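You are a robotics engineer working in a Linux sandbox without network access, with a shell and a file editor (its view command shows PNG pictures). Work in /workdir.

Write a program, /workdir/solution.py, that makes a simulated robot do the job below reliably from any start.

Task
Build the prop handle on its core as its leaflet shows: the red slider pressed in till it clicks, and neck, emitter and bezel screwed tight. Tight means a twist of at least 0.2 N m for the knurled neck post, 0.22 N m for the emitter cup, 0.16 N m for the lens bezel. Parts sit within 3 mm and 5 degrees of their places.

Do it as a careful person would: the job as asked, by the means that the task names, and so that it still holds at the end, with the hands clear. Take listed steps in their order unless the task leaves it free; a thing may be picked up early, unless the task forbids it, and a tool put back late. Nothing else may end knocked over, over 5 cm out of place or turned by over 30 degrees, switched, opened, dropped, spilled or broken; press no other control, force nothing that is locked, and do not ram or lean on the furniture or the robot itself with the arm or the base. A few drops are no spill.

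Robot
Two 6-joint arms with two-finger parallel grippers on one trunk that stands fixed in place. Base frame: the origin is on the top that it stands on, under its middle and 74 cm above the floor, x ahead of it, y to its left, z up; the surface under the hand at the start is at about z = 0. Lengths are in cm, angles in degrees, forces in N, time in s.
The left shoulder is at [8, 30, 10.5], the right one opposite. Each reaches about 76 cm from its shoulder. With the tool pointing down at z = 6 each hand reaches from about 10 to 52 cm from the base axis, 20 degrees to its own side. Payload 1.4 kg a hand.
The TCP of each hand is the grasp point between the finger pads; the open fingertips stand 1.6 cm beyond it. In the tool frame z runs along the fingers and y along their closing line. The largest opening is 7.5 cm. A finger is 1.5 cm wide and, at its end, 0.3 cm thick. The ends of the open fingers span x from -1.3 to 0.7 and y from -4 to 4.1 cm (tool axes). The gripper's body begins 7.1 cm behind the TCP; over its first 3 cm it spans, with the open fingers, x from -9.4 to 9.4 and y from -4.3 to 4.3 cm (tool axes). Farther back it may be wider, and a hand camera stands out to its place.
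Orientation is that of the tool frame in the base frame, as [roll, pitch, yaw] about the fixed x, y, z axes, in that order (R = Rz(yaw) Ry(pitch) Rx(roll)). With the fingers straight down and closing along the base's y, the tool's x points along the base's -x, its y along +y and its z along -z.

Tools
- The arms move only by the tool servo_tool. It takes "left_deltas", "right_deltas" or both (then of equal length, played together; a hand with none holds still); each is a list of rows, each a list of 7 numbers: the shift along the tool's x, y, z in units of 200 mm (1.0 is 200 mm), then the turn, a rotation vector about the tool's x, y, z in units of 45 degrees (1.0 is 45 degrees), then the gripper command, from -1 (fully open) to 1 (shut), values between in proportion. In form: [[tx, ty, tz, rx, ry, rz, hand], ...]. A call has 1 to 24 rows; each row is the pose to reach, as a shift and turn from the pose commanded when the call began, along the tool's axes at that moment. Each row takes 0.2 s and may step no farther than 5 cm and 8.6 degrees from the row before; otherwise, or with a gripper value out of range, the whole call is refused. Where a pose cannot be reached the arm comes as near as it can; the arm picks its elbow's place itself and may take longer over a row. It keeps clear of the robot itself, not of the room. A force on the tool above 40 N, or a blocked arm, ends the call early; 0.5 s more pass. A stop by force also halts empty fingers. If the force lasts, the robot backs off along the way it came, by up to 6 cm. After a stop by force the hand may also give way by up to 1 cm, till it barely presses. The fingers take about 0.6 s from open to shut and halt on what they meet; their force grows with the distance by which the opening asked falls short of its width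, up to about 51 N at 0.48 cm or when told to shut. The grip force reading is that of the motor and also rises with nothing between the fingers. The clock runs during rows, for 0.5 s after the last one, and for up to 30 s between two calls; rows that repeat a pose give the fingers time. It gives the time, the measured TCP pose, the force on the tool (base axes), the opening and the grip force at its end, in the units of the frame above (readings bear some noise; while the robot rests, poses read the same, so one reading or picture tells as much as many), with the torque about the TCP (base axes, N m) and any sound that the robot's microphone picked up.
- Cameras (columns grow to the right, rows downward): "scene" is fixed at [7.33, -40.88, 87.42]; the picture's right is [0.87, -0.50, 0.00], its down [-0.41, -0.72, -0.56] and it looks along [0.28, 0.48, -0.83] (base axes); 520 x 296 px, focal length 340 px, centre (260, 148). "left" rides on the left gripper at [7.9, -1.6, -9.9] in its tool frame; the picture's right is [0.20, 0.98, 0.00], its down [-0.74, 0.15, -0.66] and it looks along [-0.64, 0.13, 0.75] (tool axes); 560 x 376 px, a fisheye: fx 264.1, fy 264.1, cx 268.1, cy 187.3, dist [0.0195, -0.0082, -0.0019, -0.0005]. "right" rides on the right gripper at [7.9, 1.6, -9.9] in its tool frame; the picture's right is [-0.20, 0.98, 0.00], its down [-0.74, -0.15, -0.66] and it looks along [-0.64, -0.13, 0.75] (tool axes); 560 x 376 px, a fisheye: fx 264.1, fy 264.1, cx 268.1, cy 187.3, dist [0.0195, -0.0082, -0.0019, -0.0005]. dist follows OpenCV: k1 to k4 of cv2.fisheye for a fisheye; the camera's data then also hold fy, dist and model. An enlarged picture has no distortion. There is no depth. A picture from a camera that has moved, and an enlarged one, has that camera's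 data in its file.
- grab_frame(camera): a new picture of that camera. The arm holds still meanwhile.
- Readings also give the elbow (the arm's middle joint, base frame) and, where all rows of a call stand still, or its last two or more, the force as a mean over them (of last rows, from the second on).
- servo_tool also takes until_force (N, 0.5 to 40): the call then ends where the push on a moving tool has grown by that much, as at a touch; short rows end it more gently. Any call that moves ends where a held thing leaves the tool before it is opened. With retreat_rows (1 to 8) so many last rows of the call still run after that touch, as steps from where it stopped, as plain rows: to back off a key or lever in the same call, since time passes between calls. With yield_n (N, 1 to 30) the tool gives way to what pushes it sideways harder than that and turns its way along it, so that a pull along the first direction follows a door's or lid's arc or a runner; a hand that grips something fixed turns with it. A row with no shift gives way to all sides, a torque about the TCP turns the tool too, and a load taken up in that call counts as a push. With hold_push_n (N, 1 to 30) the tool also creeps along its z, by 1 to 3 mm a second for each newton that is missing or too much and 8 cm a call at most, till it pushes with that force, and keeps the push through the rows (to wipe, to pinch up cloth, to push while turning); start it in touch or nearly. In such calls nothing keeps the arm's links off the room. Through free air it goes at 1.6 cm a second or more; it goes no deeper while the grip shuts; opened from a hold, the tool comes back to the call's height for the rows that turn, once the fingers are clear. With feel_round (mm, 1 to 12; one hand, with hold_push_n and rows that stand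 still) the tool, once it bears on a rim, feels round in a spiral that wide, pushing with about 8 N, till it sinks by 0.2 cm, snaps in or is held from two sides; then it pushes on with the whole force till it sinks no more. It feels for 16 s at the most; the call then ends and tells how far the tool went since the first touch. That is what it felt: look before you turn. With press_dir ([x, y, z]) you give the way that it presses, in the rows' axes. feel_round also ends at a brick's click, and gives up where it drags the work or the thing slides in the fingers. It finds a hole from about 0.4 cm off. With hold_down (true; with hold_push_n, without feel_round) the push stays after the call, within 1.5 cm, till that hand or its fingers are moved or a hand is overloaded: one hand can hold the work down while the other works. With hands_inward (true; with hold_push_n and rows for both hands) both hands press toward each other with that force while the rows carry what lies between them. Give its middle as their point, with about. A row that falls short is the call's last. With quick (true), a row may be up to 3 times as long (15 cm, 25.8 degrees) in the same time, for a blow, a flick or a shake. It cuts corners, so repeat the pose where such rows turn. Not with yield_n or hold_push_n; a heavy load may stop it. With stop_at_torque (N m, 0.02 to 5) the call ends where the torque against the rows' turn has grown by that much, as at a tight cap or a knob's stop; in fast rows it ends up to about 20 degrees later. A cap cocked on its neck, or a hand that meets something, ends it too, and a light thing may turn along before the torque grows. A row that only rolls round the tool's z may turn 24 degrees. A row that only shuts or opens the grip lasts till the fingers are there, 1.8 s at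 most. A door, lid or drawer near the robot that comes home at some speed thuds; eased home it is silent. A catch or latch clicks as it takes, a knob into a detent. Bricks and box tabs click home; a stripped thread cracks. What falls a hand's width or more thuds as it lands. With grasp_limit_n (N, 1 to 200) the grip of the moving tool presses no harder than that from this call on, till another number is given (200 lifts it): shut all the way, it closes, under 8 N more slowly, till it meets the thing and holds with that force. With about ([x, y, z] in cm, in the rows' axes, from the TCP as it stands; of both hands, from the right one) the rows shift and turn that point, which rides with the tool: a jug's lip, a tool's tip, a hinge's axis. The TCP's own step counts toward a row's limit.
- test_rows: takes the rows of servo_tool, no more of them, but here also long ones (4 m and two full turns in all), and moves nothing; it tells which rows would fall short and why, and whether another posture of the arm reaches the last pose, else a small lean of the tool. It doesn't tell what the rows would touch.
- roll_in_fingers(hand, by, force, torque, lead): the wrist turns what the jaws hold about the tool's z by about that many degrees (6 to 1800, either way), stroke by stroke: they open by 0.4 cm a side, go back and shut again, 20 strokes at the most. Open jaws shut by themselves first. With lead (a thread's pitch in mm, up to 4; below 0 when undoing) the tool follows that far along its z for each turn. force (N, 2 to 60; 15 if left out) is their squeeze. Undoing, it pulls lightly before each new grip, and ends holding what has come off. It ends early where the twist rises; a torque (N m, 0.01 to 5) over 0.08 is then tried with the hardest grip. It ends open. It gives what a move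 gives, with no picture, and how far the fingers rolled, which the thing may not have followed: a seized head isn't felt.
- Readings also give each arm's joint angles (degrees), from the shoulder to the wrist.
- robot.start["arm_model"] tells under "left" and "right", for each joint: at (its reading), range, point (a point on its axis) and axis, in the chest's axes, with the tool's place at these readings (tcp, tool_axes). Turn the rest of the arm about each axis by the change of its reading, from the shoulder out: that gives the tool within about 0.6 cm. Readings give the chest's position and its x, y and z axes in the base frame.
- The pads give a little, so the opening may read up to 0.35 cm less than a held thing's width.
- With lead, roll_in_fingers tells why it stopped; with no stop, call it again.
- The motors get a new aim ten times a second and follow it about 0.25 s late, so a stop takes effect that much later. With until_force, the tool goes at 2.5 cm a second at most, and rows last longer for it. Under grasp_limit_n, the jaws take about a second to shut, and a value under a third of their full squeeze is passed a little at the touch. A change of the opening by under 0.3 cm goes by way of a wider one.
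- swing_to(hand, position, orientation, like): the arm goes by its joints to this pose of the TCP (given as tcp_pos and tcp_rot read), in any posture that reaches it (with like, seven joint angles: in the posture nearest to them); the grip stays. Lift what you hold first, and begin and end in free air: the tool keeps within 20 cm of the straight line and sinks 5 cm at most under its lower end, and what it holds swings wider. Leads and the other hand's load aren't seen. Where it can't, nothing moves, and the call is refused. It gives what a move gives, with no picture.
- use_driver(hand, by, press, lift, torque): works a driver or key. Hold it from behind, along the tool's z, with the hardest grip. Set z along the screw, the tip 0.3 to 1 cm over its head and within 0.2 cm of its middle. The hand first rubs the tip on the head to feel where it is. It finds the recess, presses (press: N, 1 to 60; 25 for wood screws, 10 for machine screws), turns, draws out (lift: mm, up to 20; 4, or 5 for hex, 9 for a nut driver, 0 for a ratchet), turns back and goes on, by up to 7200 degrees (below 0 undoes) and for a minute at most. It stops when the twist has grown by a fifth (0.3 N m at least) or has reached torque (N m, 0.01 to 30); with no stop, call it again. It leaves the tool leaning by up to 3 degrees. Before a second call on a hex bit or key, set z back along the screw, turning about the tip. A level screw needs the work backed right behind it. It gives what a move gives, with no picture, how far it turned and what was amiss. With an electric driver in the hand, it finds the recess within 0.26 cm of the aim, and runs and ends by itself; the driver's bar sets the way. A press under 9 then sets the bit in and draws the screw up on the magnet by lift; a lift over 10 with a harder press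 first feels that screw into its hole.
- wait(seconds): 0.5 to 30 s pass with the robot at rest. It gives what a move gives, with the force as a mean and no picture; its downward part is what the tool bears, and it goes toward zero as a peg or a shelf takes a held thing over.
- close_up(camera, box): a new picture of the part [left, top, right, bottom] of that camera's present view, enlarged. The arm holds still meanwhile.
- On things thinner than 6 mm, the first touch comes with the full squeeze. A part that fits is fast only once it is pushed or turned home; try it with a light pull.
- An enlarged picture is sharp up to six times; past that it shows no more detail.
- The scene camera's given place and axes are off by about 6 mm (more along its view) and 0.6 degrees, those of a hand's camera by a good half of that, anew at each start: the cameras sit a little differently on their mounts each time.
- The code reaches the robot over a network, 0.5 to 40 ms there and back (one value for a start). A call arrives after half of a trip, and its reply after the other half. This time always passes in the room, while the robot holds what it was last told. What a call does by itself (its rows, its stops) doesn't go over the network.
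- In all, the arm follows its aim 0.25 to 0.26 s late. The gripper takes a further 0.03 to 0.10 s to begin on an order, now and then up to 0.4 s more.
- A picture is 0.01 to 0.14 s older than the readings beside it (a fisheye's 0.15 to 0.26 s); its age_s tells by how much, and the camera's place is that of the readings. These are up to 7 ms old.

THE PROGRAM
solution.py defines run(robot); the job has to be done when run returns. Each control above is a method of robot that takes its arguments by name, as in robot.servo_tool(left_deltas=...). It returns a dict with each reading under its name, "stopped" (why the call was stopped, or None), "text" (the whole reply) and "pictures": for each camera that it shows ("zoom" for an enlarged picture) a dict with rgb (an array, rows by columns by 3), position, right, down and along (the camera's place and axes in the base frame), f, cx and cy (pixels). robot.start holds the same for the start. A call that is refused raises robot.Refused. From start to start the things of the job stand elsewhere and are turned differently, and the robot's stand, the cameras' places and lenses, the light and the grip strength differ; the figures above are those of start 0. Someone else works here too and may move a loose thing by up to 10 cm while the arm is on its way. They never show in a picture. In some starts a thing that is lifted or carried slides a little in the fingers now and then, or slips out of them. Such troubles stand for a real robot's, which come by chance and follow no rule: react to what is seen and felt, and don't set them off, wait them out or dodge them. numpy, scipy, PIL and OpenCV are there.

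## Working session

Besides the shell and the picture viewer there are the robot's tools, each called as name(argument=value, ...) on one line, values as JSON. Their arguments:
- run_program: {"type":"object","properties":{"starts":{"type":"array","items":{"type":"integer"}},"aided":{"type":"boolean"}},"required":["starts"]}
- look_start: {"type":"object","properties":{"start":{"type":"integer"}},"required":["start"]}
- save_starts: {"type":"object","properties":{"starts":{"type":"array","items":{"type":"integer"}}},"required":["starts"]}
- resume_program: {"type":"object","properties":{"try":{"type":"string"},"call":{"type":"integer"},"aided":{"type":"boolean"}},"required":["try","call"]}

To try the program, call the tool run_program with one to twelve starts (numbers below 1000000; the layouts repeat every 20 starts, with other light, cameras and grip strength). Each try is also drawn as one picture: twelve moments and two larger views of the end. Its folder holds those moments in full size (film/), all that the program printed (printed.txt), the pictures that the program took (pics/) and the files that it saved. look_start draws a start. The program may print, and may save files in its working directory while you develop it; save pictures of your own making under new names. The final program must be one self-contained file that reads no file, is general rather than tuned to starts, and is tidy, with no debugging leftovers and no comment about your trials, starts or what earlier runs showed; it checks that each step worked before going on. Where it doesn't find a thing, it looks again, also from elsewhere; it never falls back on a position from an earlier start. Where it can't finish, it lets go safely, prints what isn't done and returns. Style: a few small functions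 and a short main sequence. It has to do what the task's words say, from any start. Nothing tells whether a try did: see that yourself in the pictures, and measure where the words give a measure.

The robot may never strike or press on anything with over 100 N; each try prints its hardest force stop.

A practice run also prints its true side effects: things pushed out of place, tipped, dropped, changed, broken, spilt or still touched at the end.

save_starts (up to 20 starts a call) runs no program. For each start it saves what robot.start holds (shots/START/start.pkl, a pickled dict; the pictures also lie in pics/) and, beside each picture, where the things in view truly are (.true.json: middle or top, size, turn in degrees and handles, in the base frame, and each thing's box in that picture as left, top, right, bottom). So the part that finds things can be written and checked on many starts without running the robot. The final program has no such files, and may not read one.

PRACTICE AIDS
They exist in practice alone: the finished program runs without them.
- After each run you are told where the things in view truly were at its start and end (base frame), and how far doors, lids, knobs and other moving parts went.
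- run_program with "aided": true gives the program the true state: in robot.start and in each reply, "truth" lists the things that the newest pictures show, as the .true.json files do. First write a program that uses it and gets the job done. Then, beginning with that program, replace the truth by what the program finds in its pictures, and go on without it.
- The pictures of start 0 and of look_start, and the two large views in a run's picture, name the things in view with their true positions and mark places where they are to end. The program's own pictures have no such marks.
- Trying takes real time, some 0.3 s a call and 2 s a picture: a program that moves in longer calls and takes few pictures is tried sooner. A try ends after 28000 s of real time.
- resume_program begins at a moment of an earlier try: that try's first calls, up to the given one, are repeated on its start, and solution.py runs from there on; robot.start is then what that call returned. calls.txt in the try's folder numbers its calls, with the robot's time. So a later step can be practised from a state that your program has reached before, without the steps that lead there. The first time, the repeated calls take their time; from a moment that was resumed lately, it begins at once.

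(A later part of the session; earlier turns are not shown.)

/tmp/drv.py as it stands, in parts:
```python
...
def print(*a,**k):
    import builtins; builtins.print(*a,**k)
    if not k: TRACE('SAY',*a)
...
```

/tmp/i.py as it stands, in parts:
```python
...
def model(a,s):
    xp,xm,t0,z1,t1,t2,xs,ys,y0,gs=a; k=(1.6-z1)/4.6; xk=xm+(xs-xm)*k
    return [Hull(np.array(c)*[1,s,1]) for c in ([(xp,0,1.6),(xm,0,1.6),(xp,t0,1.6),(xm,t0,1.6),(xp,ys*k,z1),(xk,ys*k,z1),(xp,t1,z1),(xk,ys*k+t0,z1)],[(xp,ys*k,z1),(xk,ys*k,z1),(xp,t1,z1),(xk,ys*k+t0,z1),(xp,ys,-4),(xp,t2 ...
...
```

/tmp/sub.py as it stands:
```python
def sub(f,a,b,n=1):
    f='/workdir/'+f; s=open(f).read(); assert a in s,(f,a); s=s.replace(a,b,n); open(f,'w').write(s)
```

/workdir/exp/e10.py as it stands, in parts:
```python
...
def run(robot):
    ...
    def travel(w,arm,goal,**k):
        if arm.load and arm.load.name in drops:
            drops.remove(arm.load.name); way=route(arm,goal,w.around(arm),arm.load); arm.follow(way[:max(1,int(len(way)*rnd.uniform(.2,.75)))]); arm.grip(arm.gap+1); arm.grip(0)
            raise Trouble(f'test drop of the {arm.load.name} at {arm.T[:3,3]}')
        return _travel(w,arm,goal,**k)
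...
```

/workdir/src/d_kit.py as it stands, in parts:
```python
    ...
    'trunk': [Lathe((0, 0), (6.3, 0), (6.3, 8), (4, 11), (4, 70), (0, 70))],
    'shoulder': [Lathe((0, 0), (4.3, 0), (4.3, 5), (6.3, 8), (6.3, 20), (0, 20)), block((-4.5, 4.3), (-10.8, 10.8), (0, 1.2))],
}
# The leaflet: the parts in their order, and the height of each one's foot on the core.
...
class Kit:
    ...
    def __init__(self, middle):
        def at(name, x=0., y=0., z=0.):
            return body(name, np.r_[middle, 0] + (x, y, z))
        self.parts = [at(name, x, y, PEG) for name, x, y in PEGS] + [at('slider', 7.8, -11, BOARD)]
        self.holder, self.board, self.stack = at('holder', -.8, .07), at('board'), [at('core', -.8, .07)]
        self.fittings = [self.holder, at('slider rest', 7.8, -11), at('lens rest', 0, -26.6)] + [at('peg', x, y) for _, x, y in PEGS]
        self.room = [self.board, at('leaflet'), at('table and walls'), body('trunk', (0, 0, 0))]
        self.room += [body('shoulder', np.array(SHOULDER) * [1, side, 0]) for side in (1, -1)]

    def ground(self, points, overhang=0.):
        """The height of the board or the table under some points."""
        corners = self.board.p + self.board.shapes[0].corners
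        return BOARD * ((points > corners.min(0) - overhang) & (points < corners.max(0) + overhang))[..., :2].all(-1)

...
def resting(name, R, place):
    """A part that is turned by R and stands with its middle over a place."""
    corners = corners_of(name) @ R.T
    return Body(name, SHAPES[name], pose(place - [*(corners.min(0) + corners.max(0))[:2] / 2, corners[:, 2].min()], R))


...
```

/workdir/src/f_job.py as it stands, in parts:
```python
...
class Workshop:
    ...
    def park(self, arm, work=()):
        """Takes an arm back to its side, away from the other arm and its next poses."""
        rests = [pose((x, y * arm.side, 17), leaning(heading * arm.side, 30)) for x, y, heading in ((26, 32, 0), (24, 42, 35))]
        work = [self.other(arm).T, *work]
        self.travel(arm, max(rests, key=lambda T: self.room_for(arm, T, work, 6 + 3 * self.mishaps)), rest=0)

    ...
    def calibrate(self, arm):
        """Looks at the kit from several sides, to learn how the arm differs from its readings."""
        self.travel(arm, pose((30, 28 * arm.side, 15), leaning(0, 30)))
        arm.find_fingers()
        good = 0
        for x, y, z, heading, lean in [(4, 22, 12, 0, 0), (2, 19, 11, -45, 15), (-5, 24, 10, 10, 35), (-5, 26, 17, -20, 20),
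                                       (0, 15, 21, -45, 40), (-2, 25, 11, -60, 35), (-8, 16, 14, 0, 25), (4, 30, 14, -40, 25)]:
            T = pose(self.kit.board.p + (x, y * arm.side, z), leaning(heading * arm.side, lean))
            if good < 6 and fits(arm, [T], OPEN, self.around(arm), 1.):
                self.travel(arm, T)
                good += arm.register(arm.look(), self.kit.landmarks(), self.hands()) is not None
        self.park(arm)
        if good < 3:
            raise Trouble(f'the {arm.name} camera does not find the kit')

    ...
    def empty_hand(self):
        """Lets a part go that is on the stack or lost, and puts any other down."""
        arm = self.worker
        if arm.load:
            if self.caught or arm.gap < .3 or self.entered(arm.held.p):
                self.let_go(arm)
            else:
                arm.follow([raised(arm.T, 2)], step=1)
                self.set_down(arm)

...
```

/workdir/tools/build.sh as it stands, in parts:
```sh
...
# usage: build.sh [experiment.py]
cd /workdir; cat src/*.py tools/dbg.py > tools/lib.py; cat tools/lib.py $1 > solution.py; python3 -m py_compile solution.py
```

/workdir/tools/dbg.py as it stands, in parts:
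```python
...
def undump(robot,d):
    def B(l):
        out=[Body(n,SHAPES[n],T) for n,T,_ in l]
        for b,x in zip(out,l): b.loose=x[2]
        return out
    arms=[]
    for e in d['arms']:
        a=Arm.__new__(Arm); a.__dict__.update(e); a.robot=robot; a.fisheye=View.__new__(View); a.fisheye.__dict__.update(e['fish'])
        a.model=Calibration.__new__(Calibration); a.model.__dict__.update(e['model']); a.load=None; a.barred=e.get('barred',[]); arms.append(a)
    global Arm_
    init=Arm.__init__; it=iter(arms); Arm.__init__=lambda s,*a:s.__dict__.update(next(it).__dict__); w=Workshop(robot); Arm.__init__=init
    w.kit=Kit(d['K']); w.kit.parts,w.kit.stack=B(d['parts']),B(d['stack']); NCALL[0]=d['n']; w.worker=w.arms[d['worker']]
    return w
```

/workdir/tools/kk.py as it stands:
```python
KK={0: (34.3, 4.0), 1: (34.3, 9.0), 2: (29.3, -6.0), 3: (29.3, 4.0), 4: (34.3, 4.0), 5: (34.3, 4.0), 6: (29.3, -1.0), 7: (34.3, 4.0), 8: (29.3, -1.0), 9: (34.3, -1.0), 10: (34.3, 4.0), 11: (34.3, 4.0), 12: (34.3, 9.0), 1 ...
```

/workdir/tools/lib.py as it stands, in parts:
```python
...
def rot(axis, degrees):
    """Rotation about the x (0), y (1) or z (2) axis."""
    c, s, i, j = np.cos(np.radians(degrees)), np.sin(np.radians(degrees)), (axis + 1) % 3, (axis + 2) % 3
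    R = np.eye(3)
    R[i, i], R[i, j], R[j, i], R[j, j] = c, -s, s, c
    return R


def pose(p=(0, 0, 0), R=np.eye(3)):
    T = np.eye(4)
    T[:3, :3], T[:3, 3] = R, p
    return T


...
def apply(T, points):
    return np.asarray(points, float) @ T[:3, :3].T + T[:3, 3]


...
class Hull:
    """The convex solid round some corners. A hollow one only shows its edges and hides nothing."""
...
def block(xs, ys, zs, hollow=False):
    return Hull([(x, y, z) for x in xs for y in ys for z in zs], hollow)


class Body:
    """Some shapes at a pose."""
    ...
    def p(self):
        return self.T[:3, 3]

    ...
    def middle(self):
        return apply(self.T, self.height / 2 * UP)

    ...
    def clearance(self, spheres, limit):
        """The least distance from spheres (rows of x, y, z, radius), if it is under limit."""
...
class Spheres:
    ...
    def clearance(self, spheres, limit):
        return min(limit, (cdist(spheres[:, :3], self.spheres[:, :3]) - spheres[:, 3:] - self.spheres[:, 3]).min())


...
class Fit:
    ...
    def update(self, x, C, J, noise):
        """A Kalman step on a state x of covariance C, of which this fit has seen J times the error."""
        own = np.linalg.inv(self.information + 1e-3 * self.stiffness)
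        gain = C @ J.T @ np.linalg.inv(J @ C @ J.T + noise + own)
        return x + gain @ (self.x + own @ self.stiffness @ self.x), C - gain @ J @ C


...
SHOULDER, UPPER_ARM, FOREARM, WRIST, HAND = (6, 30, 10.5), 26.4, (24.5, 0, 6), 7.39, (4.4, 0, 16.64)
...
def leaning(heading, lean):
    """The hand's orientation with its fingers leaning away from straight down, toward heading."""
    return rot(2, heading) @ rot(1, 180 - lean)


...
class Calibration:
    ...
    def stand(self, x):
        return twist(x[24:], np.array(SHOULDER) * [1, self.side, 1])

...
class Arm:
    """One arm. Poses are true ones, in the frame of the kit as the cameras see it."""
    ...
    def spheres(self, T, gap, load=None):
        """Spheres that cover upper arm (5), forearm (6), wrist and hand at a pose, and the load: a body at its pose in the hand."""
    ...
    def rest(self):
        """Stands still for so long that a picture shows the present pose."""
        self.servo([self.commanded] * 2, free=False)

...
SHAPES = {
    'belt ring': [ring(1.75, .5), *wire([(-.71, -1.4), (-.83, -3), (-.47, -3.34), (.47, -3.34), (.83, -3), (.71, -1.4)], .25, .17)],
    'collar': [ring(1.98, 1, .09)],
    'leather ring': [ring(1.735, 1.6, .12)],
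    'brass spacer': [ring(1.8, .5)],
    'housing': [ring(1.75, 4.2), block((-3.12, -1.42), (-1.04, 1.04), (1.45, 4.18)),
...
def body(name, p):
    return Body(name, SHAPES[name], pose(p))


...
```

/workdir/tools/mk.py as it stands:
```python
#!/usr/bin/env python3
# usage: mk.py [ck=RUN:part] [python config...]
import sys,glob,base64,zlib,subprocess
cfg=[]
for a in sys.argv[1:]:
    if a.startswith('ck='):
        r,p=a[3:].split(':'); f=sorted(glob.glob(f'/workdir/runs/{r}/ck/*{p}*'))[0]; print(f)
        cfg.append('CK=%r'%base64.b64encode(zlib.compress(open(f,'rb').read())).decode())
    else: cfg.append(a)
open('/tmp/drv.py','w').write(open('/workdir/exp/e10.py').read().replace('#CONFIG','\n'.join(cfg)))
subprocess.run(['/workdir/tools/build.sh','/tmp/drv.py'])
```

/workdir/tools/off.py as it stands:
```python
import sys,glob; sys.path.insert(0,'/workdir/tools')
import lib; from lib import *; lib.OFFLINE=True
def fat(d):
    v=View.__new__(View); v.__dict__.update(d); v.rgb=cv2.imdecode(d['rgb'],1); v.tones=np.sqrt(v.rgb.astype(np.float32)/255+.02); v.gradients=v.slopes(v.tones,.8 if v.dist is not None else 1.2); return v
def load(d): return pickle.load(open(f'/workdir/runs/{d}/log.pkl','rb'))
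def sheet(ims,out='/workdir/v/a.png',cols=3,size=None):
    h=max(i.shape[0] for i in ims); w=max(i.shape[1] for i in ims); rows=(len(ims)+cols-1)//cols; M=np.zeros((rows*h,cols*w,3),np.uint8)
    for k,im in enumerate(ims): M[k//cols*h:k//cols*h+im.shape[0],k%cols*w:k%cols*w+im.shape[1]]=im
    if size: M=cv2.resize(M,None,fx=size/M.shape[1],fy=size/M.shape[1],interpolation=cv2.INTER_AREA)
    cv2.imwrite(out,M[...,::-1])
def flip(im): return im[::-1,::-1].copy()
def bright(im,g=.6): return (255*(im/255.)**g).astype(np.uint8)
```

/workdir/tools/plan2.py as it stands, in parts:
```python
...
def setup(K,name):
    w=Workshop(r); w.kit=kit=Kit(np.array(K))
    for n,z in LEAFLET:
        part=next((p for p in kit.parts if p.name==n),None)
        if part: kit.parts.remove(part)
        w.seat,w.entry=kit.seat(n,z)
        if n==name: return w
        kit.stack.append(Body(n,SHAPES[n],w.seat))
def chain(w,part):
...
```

```bash
cd /workdir; cat /tmp/allplan.py; cat /tmp/sub.py; sed -n 1,60p tools/plan2.py
```

```text
import sys; sys.path.insert(0,'/workdir/tools'); A=sys.argv[1:]; sys.argv=sys.argv[:1]
from plan2 import *
for s in range(int(A[0]),20,2):
    out=[]
    for k,(n,z) in enumerate(LEAFLET[:17]):
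        w=Workshop(r); w.kit=kit=Kit(np.array(KK[s]))
        for j,(m,zz) in enumerate(LEAFLET[:k+1]):
            part=next((p for p in kit.parts if p.name==m),None); w.seat,w.entry=kit.seat(m,zz)
            if j<k: kit.parts.remove(part); kit.stack.append(Body(m,SHAPES[m],w.seat))
        way=w.plan(part); out.append(f'{way[0].name[0]}{180-angle(way[1][:3,2],UP):.0f}/{len(way[2])}' if way else 'NONE:'+n)
    print(s,' '.join(out),flush=True)
def sub(f,a,b,n=1):
    f='/workdir/'+f; s=open(f).read(); assert a in s,(f,a); s=s.replace(a,b,n); open(f,'w').write(s)
import sys; sys.path.insert(0,'/workdir/tools')
from off import *
from kk import KK
class R: pass
r=R(); r.start=pickle.load(open('/workdir/shots/0/start.pkl','rb')); lib.TRACE=lambda *a:None
def setup(K,name):
    w=Workshop(r); w.kit=kit=Kit(np.array(K))
    for n,z in LEAFLET:
        part=next((p for p in kit.parts if p.name==n),None)
        if part: kit.parts.remove(part)
        w.seat,w.entry=kit.seat(n,z)
        if n==name: return w
        kit.stack.append(Body(n,SHAPES[n],w.seat))
def chain(w,part):
    out=[]; kit=w.kit
    for w.mishaps in range(6):
        way=w.plan(part)
        if way: return out+[f'OK {way[0].name[0]} lean {180-angle(way[1][:3,2],UP):.0f} slant {angle((part.T@way[1])[:3,2],-UP):.0f}']
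        places=kit.free_places()
        for arm,g in grasps(w.arms,kit,part,range(-180,180,5),[0] if part.name in CLOCKED else [0,-12,12],45 if part.tilt>135 else 0,w.mishaps):
            if any(placings(arm,kit,part.at(inv(g)),places,0)): break
        else: return out+['NO GRASP']
        out.append(f'[h{heading_of(part.T@g):.0f} s{angle((part.T@g)[:3,2],-UP):.0f} k{np.degrees(np.arcsin(g[2,1])):.0f}]'); ways=list(placings(arm,kit,squared(part.at(inv(g)),g),places,w.mishaps,True))
        put=next((p for p in ways[:30] if w.plan(settled(p,kit))),ways[0]); part=settled(put,kit); out.append(f'{arm.name[0]}>{part.middle[:2].round()} t{put.tilt:.0f}')
    return out+['LOOP']
if __name__=='__main__':
  if sys.argv[1]=='true':
    import json
    for s in range(20):
        d={}
        for f in glob.glob(f'/workdir/shots/{s}/**/*.true.json',recursive=True):
            t=json.load(open(f)); t=t['things'] if isinstance(t,dict) and 'things' in t else t
            for x in t:
                for k,n in (('lamp','lamp'),('green','lens')):
                    if k in x['name']: d[n]=x
        for n,x in d.items():
            w=setup(KK[s],n); c=np.array(x['centre']); c[2]=w.kit.ground(c); t=time.time()
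            print(s,n,c,chain(w,resting(n,rot(2,x['yaw'])@rot(1,x['tilt']),c)),round(time.time()-t),flush=True)
  else:
    rng=np.random.default_rng(int(sys.argv[1]))
    for i in range(int(sys.argv[2])):
        K=KK[rng.integers(20)]; n=rng.choice(sys.argv[3].split(',')); w=setup(K,n); tilt=rng.choice(eval(sys.argv[4]))
        if n in TWO_SIDED: tilt=0
        if n=='slider': tilt=90
        while True:
            c=np.array([rng.uniform(11,52),rng.uniform(-46,K[1]+12),0]); c[2]=w.kit.ground(c); p=resting(n,rot(2,rng.uniform(0,360))@rot(1,tilt),c)
            if w.kit.ground(c,2)==w.kit.ground(c,-2) and all(o.clearance(np.array([[*c+3*UP,2.8],[*c+1.5*UP,1.4]]),0)>=0 for o in w.kit.obstacles(w.kit.board)): break
        t=time.time(); print(K,n,tilt,c.round(),chain(w,p),round(time.time()-t),flush=True)
```

```bash
cd /workdir; export OMP_NUM_THREADS=1 OPENBLAS_NUM_THREADS=1
cat > /tmp/base.py <<'E'
import sys; sys.path.insert(0,'/workdir/tools'); sys.argv=sys.argv[:1]
from plan2 import *
import re
arms={'l':Arm(r,'left'),'r':Arm(r,'right')}
T=pose((19.27,11.18,2.89),leaning(-60,40))
sp=arms['l'].spheres(T,4.25)[4:]
for top,w in ((6.5,3.5),(5,3.5),(8,3.5)):
    H=Body('b',[Hull([(x,sy*y,z) for x in (-4.5,4.3) for sy in (-1,1) for y,z in ((10.8,0),(10.8,2),(w,top))])],pose((6,30,0)))
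    print(top,H.clearance(sp,5),body('shoulder',(6,30,0)).clearance(sp,5),apply(T,(7.9,-1.6,-9.9)))
E
python3 /tmp/base.py; python3 - <<'E'
import json
for n in (768,769,774):
    import glob
    for f in glob.glob(f'/workdir/runs/042_start118/pics/{n}*.json'): print(f,json.load(open(f)).get('position'))
E
ls runs/042_start118/pics | tail -60 | head -30
```

```text
6.5 -0.02310060157591698 2.0005253958475597 [11.68 21.13  5.4 ]
5 0.5065487854454633 2.0005253958475597 [11.68 21.13  5.4 ]
8 -0.5033490645935461 2.0005253958475597 [11.68 21.13  5.4 ]
688_zoom.json
688_zoom.png
689_zoom.json
689_zoom.png
697_zoom.json
697_zoom.png
699_right.json
699_right.png
700_zoom.json
700_zoom.png
713_zoom.json
713_zoom.png
714_zoom.json
714_zoom.png
819_zoom.json
819_zoom.png
824_left.json
824_left.png
825_zoom.json
825_zoom.png
830_left.json
830_left.png
831_zoom.json
831_zoom.png
845_zoom.json
845_zoom.png
846_zoom.json
846_zoom.png
852_zoom.json
852_zoom.png
```

```bash
cd /workdir; export OMP_NUM_THREADS=1 OPENBLAS_NUM_THREADS=1
cat > /tmp/trueplan.py <<'E'
import sys; sys.path.insert(0,'/workdir/tools'); A=sys.argv[1:]; sys.argv=sys.argv[:1]
from plan2 import *
import json
for s in range(int(A[0]),20,2):
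    d={}
    for f in glob.glob(f'/workdir/shots/{s}/**/*.true.json',recursive=True)+glob.glob(f'/workdir/shots/{s+20}/**/*.true.json',recursive=True):
        t=json.load(open(f)); t=t['things'] if isinstance(t,dict) and 'things' in t else t
        for x in t:
            for k,n in (('lamp','lamp'),('green','lens'),('bezel','bezel')):
                if k in x['name']: d[n]=x
    for n,x in d.items():
        w=setup(KK[s],n); c=np.array(x['centre']); c[2]=w.kit.ground(c); t=time.time()
        print(s,n,c,x['tilt'],chain(w,resting(n,rot(2,x['yaw'])@rot(1,x['tilt']),c)),flush=True)
E
(python3 /tmp/trueplan.py 0 > /tmp/tp0_old.txt & python3 /tmp/trueplan.py 1 > /tmp/tp1_old.txt; wait)
python3 - <<'E'
import sys; sys.path.insert(0,'/tmp')
from sub import sub
sub('src/d_kit.py',"""(6.3, 20), (0, 20)), block((-4.5, 4.3), (-10.8, 10.8), (0, 1.2))],""","""(6.3, 20), (0, 20)),
                 Hull([(x, side * y, z) for x in (-4.5, 4.3) for side in (-1, 1) for y, z in ((10.8, 0), (10.8, 2), (3.5, 7.5))])],""")
sub('src/f_job.py',"""        if arm.load:
            if self.caught""","""        if arm.load:
            arm.rest()
            if self.caught""")
E
tools/mk.py
(python3 /tmp/trueplan.py 0 > /tmp/tp0_new.txt & python3 /tmp/trueplan.py 1 > /tmp/tp1_new.txt; wait)
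cat /tmp/tp[01]_new.txt; echo; diff <(cat /tmp/tp[01]_old.txt) <(cat /tmp/tp[01]_new.txt)
```

```text
0 lamp [ 51.5 -21.6   1.2] 0 ['OK r lean 45 slant 45']
0 lens [46.7  0.   1.2] 0 ['OK l lean 40 slant 40']
2 lamp [12.3 -0.2  0. ] 0 ['OK l lean 40 slant 40']
2 lens [18.6 -8.5  1.2] 0 ['OK r lean 40 slant 40']
4 lamp [ 40.9 -29.2   1.2] 0 ['OK r lean 45 slant 45']
4 lens [39.8  0.7  1.2] 0 ['OK r lean 45 slant 45']
6 lamp [ 11.5 -18.    0. ] 0 ['OK l lean 40 slant 40']
6 lens [12.2 -0.7  0. ] 0 ['OK r lean 40 slant 40']
8 lamp [ 39.3 -34.9   1.2] 0 ['OK r lean 40 slant 40']
8 lens [41.5 -7.3  1.2] 0 ['OK r lean 40 slant 40']
10 lamp [ 29.9 -13.4   1.2] 0 ['OK r lean 45 slant 45']
10 lens [ 33.4 -26.8   1.2] 0 ['OK r lean 45 slant 45']
12 lamp [23.4 13.4  1.2] 0 ['OK l lean 40 slant 40']
12 lens [21.4 -0.7  1.2] 0 ['OK l lean 40 slant 40']
14 lamp [40.7  6.4  1.2] 0 ['OK l lean 40 slant 40']
14 lens [ 43.3 -32.7   1.2] 0 ['OK r lean 45 slant 45']
16 lamp [24.9  4.1  1.2] 0 ['OK l lean 40 slant 40']
16 lens [ 33.4 -41.7   1.2] 0 ['OK r lean 40 slant 40']
18 lamp [19.2 10.   0. ] 0 ['OK l lean 40 slant 40']
18 lens [46.5  3.1  1.2] 0 ['OK l lean 40 slant 40']
1 lamp [ 47.7 -19.    1.2] 0 ['OK r lean 50 slant 50']
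1 lens [16.5  9.   0. ] 0 ['OK l lean 40 slant 40']
3 lamp [ 14.  -13.7   0. ] 0 ['OK r lean 40 slant 40']
3 lens [36.4  5.7  1.2] 0 ['OK l lean 40 slant 40']
5 lamp [ 35.  -28.9   1.2] 0 ['OK r lean 45 slant 45']
5 lens [ 18.4 -19.1   0. ] 0 ['OK r lean 45 slant 45']
7 lamp [23.5  2.5  1.2] 0 ['OK l lean 40 slant 40']
7 lens [ 42.7 -32.9   1.2] 0 ['OK r lean 45 slant 45']
9 lamp [ 34.3 -46.6   0. ] 90 ['[h-10 s0 k-0]', 'r>[26.  0.] t90', 'OK r lean 55 slant 39']
9 lens [ 24.6 -36.7   1.2] 0 ['OK r lean 40 slant 40']
11 lamp [ 28.8 -37.7   1.2] 0 ['OK r lean 45 slant 45']
11 lens [ 21.3 -13.7   1.2] 0 ['OK r lean 45 slant 45']
13 lamp [47.4 -7.1  1.2] 0 ['OK l lean 40 slant 40']
13 lens [17.7  9.6  0. ] 0 ['OK l lean 40 slant 40']
15 lamp [ 21.7 -16.4   1.2] 0 ['OK r lean 45 slant 45']
15 lens [ 32.2 -28.    1.2] 0 ['OK r lean 45 slant 45']
17 lamp [28.3  3.2  1.2] 0 ['OK l lean 45 slant 45']
17 lens [49.6 -7.1  1.2] 0 ['OK r lean 45 slant 45']
19 lamp [ 48.1 -25.2   1.2] 0 ['OK r lean 40 slant 40']
19 lens [ 44.7 -34.8   1.2] 0 ['OK r lean 40 slant 40']
```

```bash
cd /workdir; export OMP_NUM_THREADS=1 OPENBLAS_NUM_THREADS=1; (python3 /tmp/allplan.py 0 > /tmp/ap0.txt & python3 /tmp/allplan.py 1 > /tmp/ap1.txt; wait); cat /tmp/ap[01].txt
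```

```text
0 l40/1 l40/17 l40/17 l40/17 l40/17 l40/17 l40/17 l40/17 l40/17 l40/1 r40/1 r40/7 r40/17 r40/11 r40/11 r40/11 r40/13
2 l40/1 l40/15 l35/13 l35/15 l40/15 l40/15 l40/15 l40/15 l40/15 l45/1 r40/1 r40/9 r35/17 r40/13 r40/13 r40/13 r40/15
4 l40/1 l40/17 l40/17 l40/17 l40/17 l40/17 l40/17 l40/17 l40/17 l40/1 r40/1 r40/7 r40/17 r40/11 r40/11 r40/11 r40/13
6 l40/1 l40/17 l40/17 l35/15 l40/17 l40/17 l40/17 l40/17 l40/17 l40/1 r40/1 r40/8 r40/17 r35/11 r40/13 r40/13 r40/15
8 l40/1 l40/17 l40/17 l35/15 l40/17 l40/17 l40/17 l40/17 l40/17 l40/1 r40/1 r40/8 r40/17 r35/11 r40/13 r40/13 r40/15
10 l40/1 l40/17 l40/17 l40/17 l40/17 l40/17 l40/17 l40/17 l40/17 l40/1 r40/1 r40/7 r40/17 r40/11 r40/11 r40/11 r40/13
12 l40/1 l40/17 l40/17 l40/17 l40/17 l40/17 l40/17 l35/15 l40/17 l40/1 r40/1 r40/6 r40/15 r40/5 r40/5 r40/5 r45/13
14 l40/1 l40/17 l40/17 l40/17 l40/17 l40/17 l40/17 l40/17 l40/17 l40/1 r40/1 r40/7 r40/17 r40/11 r40/11 r40/11 r40/13
16 l40/1 l40/15 l40/15 l40/15 l40/15 l40/15 l40/15 l40/15 l40/15 l40/1 r40/1 r40/9 r40/17 r40/11 r40/11 r40/11 r40/13
18 l40/1 l40/17 l40/17 l40/17 l40/17 l40/17 l40/17 l35/15 l40/17 l40/1 r40/1 r40/6 r40/15 r40/5 r40/5 r40/5 r45/13
1 l40/1 l40/17 l40/17 l40/17 l40/17 l40/17 l40/17 l35/15 l40/17 l40/1 r40/1 r40/6 r40/15 r40/5 r40/5 r40/5 r45/13
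3 l40/1 l40/17 l40/17 l40/17 l40/17 l40/17 l40/17 l40/17 l40/17 l35/1 r40/1 r40/6 r40/17 r40/11 r40/11 r40/11 r40/13
5 l40/1 l40/17 l40/17 l40/17 l40/17 l40/17 l40/17 l40/17 l40/17 l40/1 r40/1 r40/7 r40/17 r40/11 r40/11 r40/11 r40/13
7 l40/1 l40/17 l40/17 l40/17 l40/17 l40/17 l40/17 l40/17 l40/17 l40/1 r40/1 r40/7 r40/17 r40/11 r40/11 r40/11 r40/13
9 l40/1 l40/15 l40/15 l40/15 l40/15 l40/15 l40/15 l40/15 l40/15 l40/1 r40/1 r40/9 r40/17 r40/11 r40/11 r40/11 r40/13
11 l40/1 l40/17 l40/17 l40/17 l40/17 l40/17 l40/17 l40/17 l40/17 l40/1 r40/1 r40/7 r40/17 r40/11 r40/11 r40/11 r40/13
13 l40/1 l40/17 l40/17 l40/17 l40/17 l40/17 l40/17 l40/17 l40/17 l40/1 l40/1 r45/4 r45/13 l40/13 r50/9 l35/11 l40/15
15 l40/1 l40/17 l40/17 l40/17 l40/17 l40/17 l40/17 l40/17 l40/17 l40/1 r40/1 r40/7 r40/17 r40/11 r40/11 r40/11 r40/13
17 l40/1 l40/17 l40/17 l40/17 l40/17 l40/17 l40/17 l40/17 l40/17 l40/1 r40/1 r40/7 r40/17 r40/11 r40/11 r40/11 r40/13
19 l40/1 l40/15 l40/15 l40/15 l40/15 l40/15 l40/15 l40/15 l40/15 l40/1 r40/1 r40/9 r40/17 r40/11 r40/11 r40/11 r40/13
```

```bash
cd /workdir; export OMP_NUM_THREADS=1 OPENBLAS_NUM_THREADS=1
cat > /tmp/bezplan.py <<'E'
import sys; sys.path.insert(0,'/workdir/tools'); A=sys.argv[1:]; sys.argv=sys.argv[:1]
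from plan2 import *
import re
fs=sorted(glob.glob('/workdir/runs/0[34]*/ck/*belt.pkl'))
for f in fs[int(A[0])::2]:
    d=pickle.load(open(f,'rb')); s=int(re.findall(r'start(\d+)',f)[0])
    Ts=[p[1] for p in d['parts'] if p[0]=='bezel']
    if not Ts: print(s%20,f[14:28],'no bezel'); continue
    w=setup(d['K'],'bezel'); p=Body('bezel',SHAPES['bezel'],Ts[0])
    print(s%20,f[14:28],p.middle.round(1),round(p.tilt),chain(w,p),flush=True)
E
(python3 /tmp/bezplan.py 0 > /tmp/b0.txt & python3 /tmp/bezplan.py 1 > /tmp/b1.txt; wait); cat /tmp/b[01].txt | sort -n
```

```text
0 032_start40/ck [ 18.3 -20.1   1.4] 0 ['OK r lean 45 slant 45']
0 033_start60/ck [ 18.1 -20.1   1.4] 0 ['OK r lean 45 slant 45']
1 033_start61/ck [ 43.6 -30.2   2.6] 0 ['OK r lean 55 slant 55']
1 034_start81/ck [ 44.  -30.1   2.6] 0 ['OK r lean 55 slant 55']
1 041_start41/ck [ 43.4 -30.2   2.6] 0 ['OK r lean 55 slant 55']
2 033_start62/ck [ 13.4 -20.5   1.4] 0 ['OK l lean 45 slant 45']
2 034_start82/ck [ 13.4 -20.1   1.4] 0 ['OK l lean 45 slant 45']
2 041_start42/ck [ 13.1 -19.9   1.4] 0 ['OK l lean 45 slant 45']
2 042_start102/c [ 12.9 -19.9   1.4] 0 ['OK l lean 45 slant 45']
3 033_start63/ck [ 19.  -33.    2.6] 0 ['OK l lean 45 slant 45']
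4 032_start44/ck [ 20.2 -19.4   2.1] 26 ['OK l lean 50 slant 40']
5 039_start85/ck [20.5 -8.7  2.2] 28 ['OK r lean 50 slant 40']
6 034_start66/ck [ 14.3 -31.2   2.2] 27 ['NO GRASP']
6 039_start86/ck [ 14.9 -31.7   2.1] 26 ['[h-16 s35 k-12]', 'r>[ 41. -30.] t15', 'OK r lean 40 slant 40']
6 040_start46/ck [ 14.9 -31.4   2.4] 23 ['[h-15 s38 k0]', 'r>[ 41. -30.] t15', 'OK r lean 40 slant 40']
6 041_start46/ck [ 14.9 -31.6   2.1] 26 ['[h-9 s39 k0]', 'r>[ 41. -30.] t20', 'OK r lean 40 slant 40']
8 039_start88/ck [ 15.1 -24.1   1.8] 21 ['OK l lean 50 slant 41']
9 032_start49/ck [ 48.5 -16.9   2.6] 0 ['OK r lean 45 slant 45']
9 034_start69/ck [ 48.6 -17.7   2.6] 0 ['OK r lean 45 slant 45']
13 032_start53/ck [ 43.  -19.9   2.6] 0 ['OK l lean 40 slant 40']
14 039_start94/ck [18.8 -0.4  1.9] 21 ['OK l lean 40 slant 48']
14 040_start94/ck [18.8 -0.4  1.9] 21 ['OK l lean 40 slant 46']
14 041_start94/ck [18.8 -0.5  1.9] 21 ['OK l lean 40 slant 45']
14 042_start114/c [18.7 -0.7  1.9] 21 ['OK l lean 40 slant 45']
16 042_start116/c [ 47.5 -13.4   2.6] 0 ['OK r lean 45 slant 45']
17 042_start117/c [ 18.4 -20.    1.8] 14 ['OK l lean 40 slant 44']
18 042_start118/c [ 25.7 -27.2   2.6] 0 ['OK r lean 55 slant 55']
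19 042_start119/c [ 37.7 -38.    2.6] 0 ['OK r lean 45 slant 45']
```

```bash
cd /workdir; export OMP_NUM_THREADS=1 OPENBLAS_NUM_THREADS=1
cat > /tmp/l6.py <<'E'
import sys; sys.path.insert(0,'/workdir/tools'); A=sys.argv[1:]; sys.argv=sys.argv[:1]
from plan2 import *
if A[0]=='old': SHAPES['shoulder'][1]=block((-4.5, 4.3), (-10.8, 10.8), (0, 1.2))
for f in sorted(glob.glob('/workdir/runs/0[34]*start[468]6/ck/*belt.pkl')):
    d=pickle.load(open(f,'rb')); T=[p[1] for p in d['parts'] if p[0]=='bezel'][0]
    for dx in (-.6,-.3,0,.3):
        w=setup(d['K'],'bezel'); p=Body('bezel',SHAPES['bezel'],pose((dx,0,0))@T)
        print(A[0],f[14:28],d['K'].round(1),p.middle.round(1),round(p.tilt),chain(w,p)[:1],flush=True)
E
(python3 /tmp/l6.py old > /tmp/b0.txt & python3 /tmp/l6.py new > /tmp/b1.txt; wait); cat /tmp/b[01].txt; python3 -c "
import sys; sys.path.insert(0,'tools'); from kk import KK; print(KK[6])"
```

```text
old 034_start66/ck [28.8 -1. ] [ 13.7 -31.2   2.2] 27 ['NO GRASP']
old 034_start66/ck [28.8 -1. ] [ 14.  -31.2   2.2] 27 ['NO GRASP']
old 034_start66/ck [28.8 -1. ] [ 14.3 -31.2   2.2] 27 ['NO GRASP']
old 034_start66/ck [28.8 -1. ] [ 14.6 -31.2   2.2] 27 ['[h-14 s34 k-12]']
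old 039_start86/ck [29.4 -1.5] [ 14.3 -31.7   2.1] 26 ['[h-16 s35 k-12]']
old 039_start86/ck [29.4 -1.5] [ 14.6 -31.7   2.1] 26 ['[h-16 s35 k-12]']
old 039_start86/ck [29.4 -1.5] [ 14.9 -31.7   2.1] 26 ['[h-16 s35 k-12]']
old 039_start86/ck [29.4 -1.5] [ 15.2 -31.7   2.1] 26 ['[h-11 s39 k0]']
old 040_start46/ck [29.4 -1.5] [ 14.3 -31.4   2.4] 23 ['[h-20 s33 k-12]']
old 040_start46/ck [29.4 -1.5] [ 14.6 -31.4   2.4] 23 ['[h-20 s33 k-12]']
old 040_start46/ck [29.4 -1.5] [ 14.9 -31.4   2.4] 23 ['[h-15 s38 k0]']
old 040_start46/ck [29.4 -1.5] [ 15.2 -31.4   2.4] 23 ['[h-15 s38 k0]']
old 041_start46/ck [29.4 -1.5] [ 14.3 -31.6   2.1] 26 ['[h-14 s39 k-12]']
old 041_start46/ck [29.4 -1.5] [ 14.6 -31.6   2.1] 26 ['[h-30 s37 k-12]']
old 041_start46/ck [29.4 -1.5] [ 14.9 -31.6   2.1] 26 ['[h-9 s39 k0]']
old 041_start46/ck [29.4 -1.5] [ 15.2 -31.6   2.1] 26 ['[h-9 s39 k0]']
new 034_start66/ck [28.8 -1. ] [ 13.7 -31.2   2.2] 27 ['NO GRASP']
new 034_start66/ck [28.8 -1. ] [ 14.  -31.2   2.2] 27 ['NO GRASP']
new 034_start66/ck [28.8 -1. ] [ 14.3 -31.2   2.2] 27 ['NO GRASP']
new 034_start66/ck [28.8 -1. ] [ 14.6 -31.2   2.2] 27 ['[h-14 s34 k-12]']
new 039_start86/ck [29.4 -1.5] [ 14.3 -31.7   2.1] 26 ['[h-16 s35 k-12]']
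new 039_start86/ck [29.4 -1.5] [ 14.6 -31.7   2.1] 26 ['[h-16 s35 k-12]']
new 039_start86/ck [29.4 -1.5] [ 14.9 -31.7   2.1] 26 ['[h-16 s35 k-12]']
new 039_start86/ck [29.4 -1.5] [ 15.2 -31.7   2.1] 26 ['[h-11 s39 k0]']
new 040_start46/ck [29.4 -1.5] [ 14.3 -31.4   2.4] 23 ['[h-20 s33 k-12]']
new 040_start46/ck [29.4 -1.5] [ 14.6 -31.4   2.4] 23 ['[h-20 s33 k-12]']
new 040_start46/ck [29.4 -1.5] [ 14.9 -31.4   2.4] 23 ['[h-15 s38 k0]']
new 040_start46/ck [29.4 -1.5] [ 15.2 -31.4   2.4] 23 ['[h-15 s38 k0]']
new 041_start46/ck [29.4 -1.5] [ 14.3 -31.6   2.1] 26 ['[h-14 s39 k-12]']
new 041_start46/ck [29.4 -1.5] [ 14.6 -31.6   2.1] 26 ['[h-30 s37 k-12]']
new 041_start46/ck [29.4 -1.5] [ 14.9 -31.6   2.1] 26 ['[h-9 s39 k0]']
new 041_start46/ck [29.4 -1.5] [ 15.2 -31.6   2.1] 26 ['[h-9 s39 k0]']
(29.3, -1.0)
```

```bash
cd /workdir; export OMP_NUM_THREADS=1 OPENBLAS_NUM_THREADS=1
cat > /tmp/st.py <<'E'
import sys; sys.path.insert(0,'/workdir/tools'); A=sys.argv[1:]; sys.argv=sys.argv[:1]
from plan2 import *
import re
for f in sorted(glob.glob('/workdir/runs/0[34]*/ck/*belt.pkl'))[-26:]:
    d=pickle.load(open(f,'rb')); s=int(re.findall(r'start(\d+)',f)[0])
    print(f[14:28],'Kerr',(d['K']-np.array(KK[s%20])).round(2),[ (a['model']['x'][24:27].round(2),np.sqrt(np.diag(a['model']['C'])[24:26]).round(2)) for a in d['arms']])
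E
python3 /tmp/st.py
```

```text
032_start49/ck Kerr [-0.27 -0.22] [(array([ 0.55, -0.07,  0.03]), array([0.1, 0.1])), (array([-0.51, -0.3 ,  0.01]), array([0.09, 0.1 ]))]
032_start53/ck Kerr [-0.38 -0.13] [(array([0.68, 0.07, 0.05]), array([0.08, 0.1 ])), (array([ 0.79, -0.36,  0.02]), array([0.13, 0.12]))]
033_start60/ck Kerr [-0.35 -0.61] [(array([-0.36, -0.5 ,  0.06]), array([0.09, 0.1 ])), (array([-0.16, -0.54, -0.01]), array([0.11, 0.11]))]
033_start61/ck Kerr [0.68 0.04] [(array([-1.07, -0.08,  0.13]), array([0.08, 0.1 ])), (array([ 1.12,  0.65, -0.  ]), array([0.11, 0.11]))]
033_start62/ck Kerr [0.47 0.16] [(array([-0.34,  0.15, -0.  ]), array([0.11, 0.13])), (array([ 0.34,  0.32, -0.02]), array([0.09, 0.1 ]))]
033_start63/ck Kerr [ 0.25 -0.48] [(array([ 0.25, -0.17,  0.02]), array([0.09, 0.1 ])), (array([ 1.41, -0.54, -0.01]), array([0.11, 0.11]))]
034_start66/ck Kerr [-0.52 -0.04] [(array([-0.1 , -0.14, -0.03]), array([0.06, 0.07])), (array([-0.57,  0.13,  0.02]), array([0.06, 0.07]))]
034_start69/ck Kerr [-0.14 -0.96] [(array([ 0.6 , -0.83,  0.02]), array([0.1, 0.1])), (array([-0.33, -1.05,  0.  ]), array([0.09, 0.1 ]))]
034_start81/ck Kerr [1.26 0.22] [(array([-0.53,  0.11,  0.12]), array([0.08, 0.1 ])), (array([1.62, 0.74, 0.04]), array([0.12, 0.11]))]
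034_start82/ck Kerr [0.75 0.57] [(array([-0.04,  0.4 ,  0.05]), array([0.11, 0.12])), (array([ 0.66,  0.73, -0.02]), array([0.09, 0.1 ]))]
039_start85/ck Kerr [ 0.51 -0.06] [(array([0.66, 0.1 , 0.05]), array([0.09, 0.1 ])), (array([ 1.52,  0.27, -0.  ]), array([0.11, 0.12]))]
039_start86/ck Kerr [ 0.09 -0.52] [(array([ 0.43, -0.61,  0.03]), array([0.08, 0.09])), (array([ 0.03, -0.37,  0.02]), array([0.08, 0.08]))]
039_start88/ck Kerr [0.77 1.08] [(array([-1.01,  0.83,  0.05]), array([0.11, 0.12])), (array([1.09, 1.07, 0.02]), array([0.09, 0.1 ]))]
039_start94/ck Kerr [-0.62  0.09] [(array([-0.06, -0.35,  0.03]), array([0.09, 0.1 ])), (array([-0.1 , -0.17,  0.04]), array([0.12, 0.12]))]
040_start46/ck Kerr [ 0.11 -0.5 ] [(array([ 0.46, -0.53,  0.06]), array([0.09, 0.1 ])), (array([-0.  , -0.31,  0.04]), array([0.1, 0.1]))]
040_start94/ck Kerr [-0.64  0.07] [(array([-0.09, -0.38,  0.03]), array([0.09, 0.1 ])), (array([-0.19, -0.21,  0.04]), array([0.12, 0.13]))]
041_start41/ck Kerr [0.46 0.07] [(array([-1.21, -0.03,  0.11]), array([0.08, 0.1 ])), (array([0.96, 0.65, 0.  ]), array([0.11, 0.11]))]
041_start42/ck Kerr [0.3  0.86] [(array([-0.46,  0.73,  0.05]), array([0.11, 0.13])), (array([ 0.2 ,  0.98, -0.01]), array([0.09, 0.1 ]))]
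041_start46/ck Kerr [ 0.14 -0.48] [(array([ 0.5 , -0.49,  0.05]), array([0.08, 0.09])), (array([ 0.07, -0.3 ,  0.03]), array([0.08, 0.08]))]
041_start94/ck Kerr [-0.61  0.04] [(array([-0.07, -0.42,  0.06]), array([0.09, 0.1 ])), (array([-0.1 , -0.32,  0.01]), array([0.12, 0.12]))]
042_start102/c Kerr [0.18 0.71] [(array([-0.6 ,  0.39,  0.03]), array([0.11, 0.12])), (array([ 0.06,  0.74, -0.04]), array([0.09, 0.1 ]))]
042_start114/c Kerr [-0.74 -0.23] [(array([-0.16, -0.63,  0.01]), array([0.09, 0.1 ])), (array([-0.25, -0.47,  0.02]), array([0.12, 0.13]))]
042_start116/c Kerr [ 0.1  -0.41] [(array([-0.43, -0.53,  0.1 ]), array([0.12, 0.13])), (array([ 0.46, -0.23,  0.01]), array([0.1 , 0.11]))]
042_start117/c Kerr [-0.92 -0.1 ] [(array([-0.17, -0.16,  0.  ]), array([0.09, 0.1 ])), (array([-0.59,  0.  ,  0.  ]), array([0.12, 0.12]))]
042_start118/c Kerr [0.37 0.4 ] [(array([-0.83,  0.5 ,  0.12]), array([0.11, 0.13])), (array([-0.75, -0.05, -0.02]), array([0.13, 0.14]))]
042_start119/c Kerr [ 0.02 -0.76] [(array([ 0.99, -0.62,  0.06]), array([0.1 , 0.11])), (array([ 0.1 , -0.77,  0.01]), array([0.1 , 0.11]))]
```

```bash
cd /workdir; export OMP_NUM_THREADS=1 OPENBLAS_NUM_THREADS=1
python3 - <<'E'
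import sys; sys.path.insert(0,'/tmp')
from sub import sub
sub('src/d_kit.py',"""        self.room = [self.board, at('leaflet'), at('table and walls'), body('trunk', (0, 0, 0))]
        self.room += [body('shoulder', np.array(SHOULDER) * [1, side, 0]) for side in (1, -1)]
""","""        self.bases = {side: body('shoulder', np.array(SHOULDER) * [1, side, 0]) for side in (1, -1)}
        self.room = [self.board, at('leaflet'), at('table and walls'), body('trunk', (0, 0, 0)), *self.bases.values()]
""")
sub('src/f_job.py',"""        self.park(arm)
        if good < 3:""","""        self.kit.bases[arm.side].T[:2, 3] = apply(arm.model.stand(arm.model.x), self.kit.bases[arm.side].p)[:2]
        self.park(arm)
        if good < 3:""")
sub('tools/dbg.py',"""w.worker=w.arms[d['worker']]
""","""w.worker=w.arms[d['worker']]
    for a in w.arms: w.kit.bases[a.side].T[:2,3]=apply(a.model.stand(a.model.x),w.kit.bases[a.side].p)[:2]
""")
sub('exp/e10.py',"rnd.uniform(.2,.75)","rnd.uniform(.05,.55)")
E
cat > /tmp/l6.py <<'E'
import sys; sys.path.insert(0,'/workdir/tools'); A=sys.argv[1:]; sys.argv=sys.argv[:1]
from plan2 import *
for f in sorted(glob.glob('/workdir/runs/0[34]*start[468]6/ck/*belt.pkl'))[int(A[0])::2]:
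    d=pickle.load(open(f,'rb')); T=[p[1] for p in d['parts'] if p[0]=='bezel'][0]
    for dx in (-.6,-.3,0,.3):
        w=setup(d['K'],'bezel'); p=Body('bezel',SHAPES['bezel'],pose((dx,0,0))@T)
        for a,e in zip(w.arms,d['arms']): a.model.__dict__.update(e['model']); w.kit.bases[a.side].T[:2,3]=apply(a.model.stand(a.model.x),w.kit.bases[a.side].p)[:2]
        print(f[14:28],d['K'].round(1),p.middle.round(1),round(p.tilt),chain(w,p)[:1],flush=True)
E
tools/mk.py; (python3 /tmp/l6.py 0 > /tmp/b0.txt & python3 /tmp/l6.py 1 > /tmp/b1.txt; wait); cat /tmp/b[01].txt
tools/mk.py 'DROPS={1:["housing","neck","large fin","lens"],3:["slider","cup","bezel","small fin"],7:["belt ring","copper ring","medium fin","lamp"],12:["collar","housing","neck","bezel"],13:["slider","cup","lamp","lens"],15:["brass spacer","housing","slider","large fin"]}' 'TURNS={7:{"housing":12}}' 'SLIPS={7:["slider","neck"],15:["cup","lamp","lens","bezel"]}'
```

```text
034_start66/ck [28.8 -1. ] [ 13.7 -31.2   2.2] 27 ['[h-22 s35 k-12]']
034_start66/ck [28.8 -1. ] [ 14.  -31.2   2.2] 27 ['[h-6 s35 k-12]']
034_start66/ck [28.8 -1. ] [ 14.3 -31.2   2.2] 27 ['[h-9 s39 k-0]']
034_start66/ck [28.8 -1. ] [ 14.6 -31.2   2.2] 27 ['[h7 s39 k0]']
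040_start46/ck [29.4 -1.5] [ 14.3 -31.4   2.4] 23 ['[h-3 s37 k-12]']
040_start46/ck [29.4 -1.5] [ 14.6 -31.4   2.4] 23 ['[h-20 s33 k-12]']
040_start46/ck [29.4 -1.5] [ 14.9 -31.4   2.4] 23 ['[h-15 s38 k0]']
040_start46/ck [29.4 -1.5] [ 15.2 -31.4   2.4] 23 ['[h-15 s38 k0]']
039_start86/ck [29.4 -1.5] [ 14.3 -31.7   2.1] 26 ['[h-16 s35 k-12]']
039_start86/ck [29.4 -1.5] [ 14.6 -31.7   2.1] 26 ['[h-16 s35 k-12]']
039_start86/ck [29.4 -1.5] [ 14.9 -31.7   2.1] 26 ['[h-16 s35 k-12]']
039_start86/ck [29.4 -1.5] [ 15.2 -31.7   2.1] 26 ['[h-11 s39 k0]']
041_start46/ck [29.4 -1.5] [ 14.3 -31.6   2.1] 26 ['[h-14 s39 k-12]']
041_start46/ck [29.4 -1.5] [ 14.6 -31.6   2.1] 26 ['[h-22 s35 k-12]']
041_start46/ck [29.4 -1.5] [ 14.9 -31.6   2.1] 26 ['[h-9 s39 k0]']
041_start46/ck [29.4 -1.5] [ 15.2 -31.6   2.1] 26 ['[h-9 s39 k0]']
```

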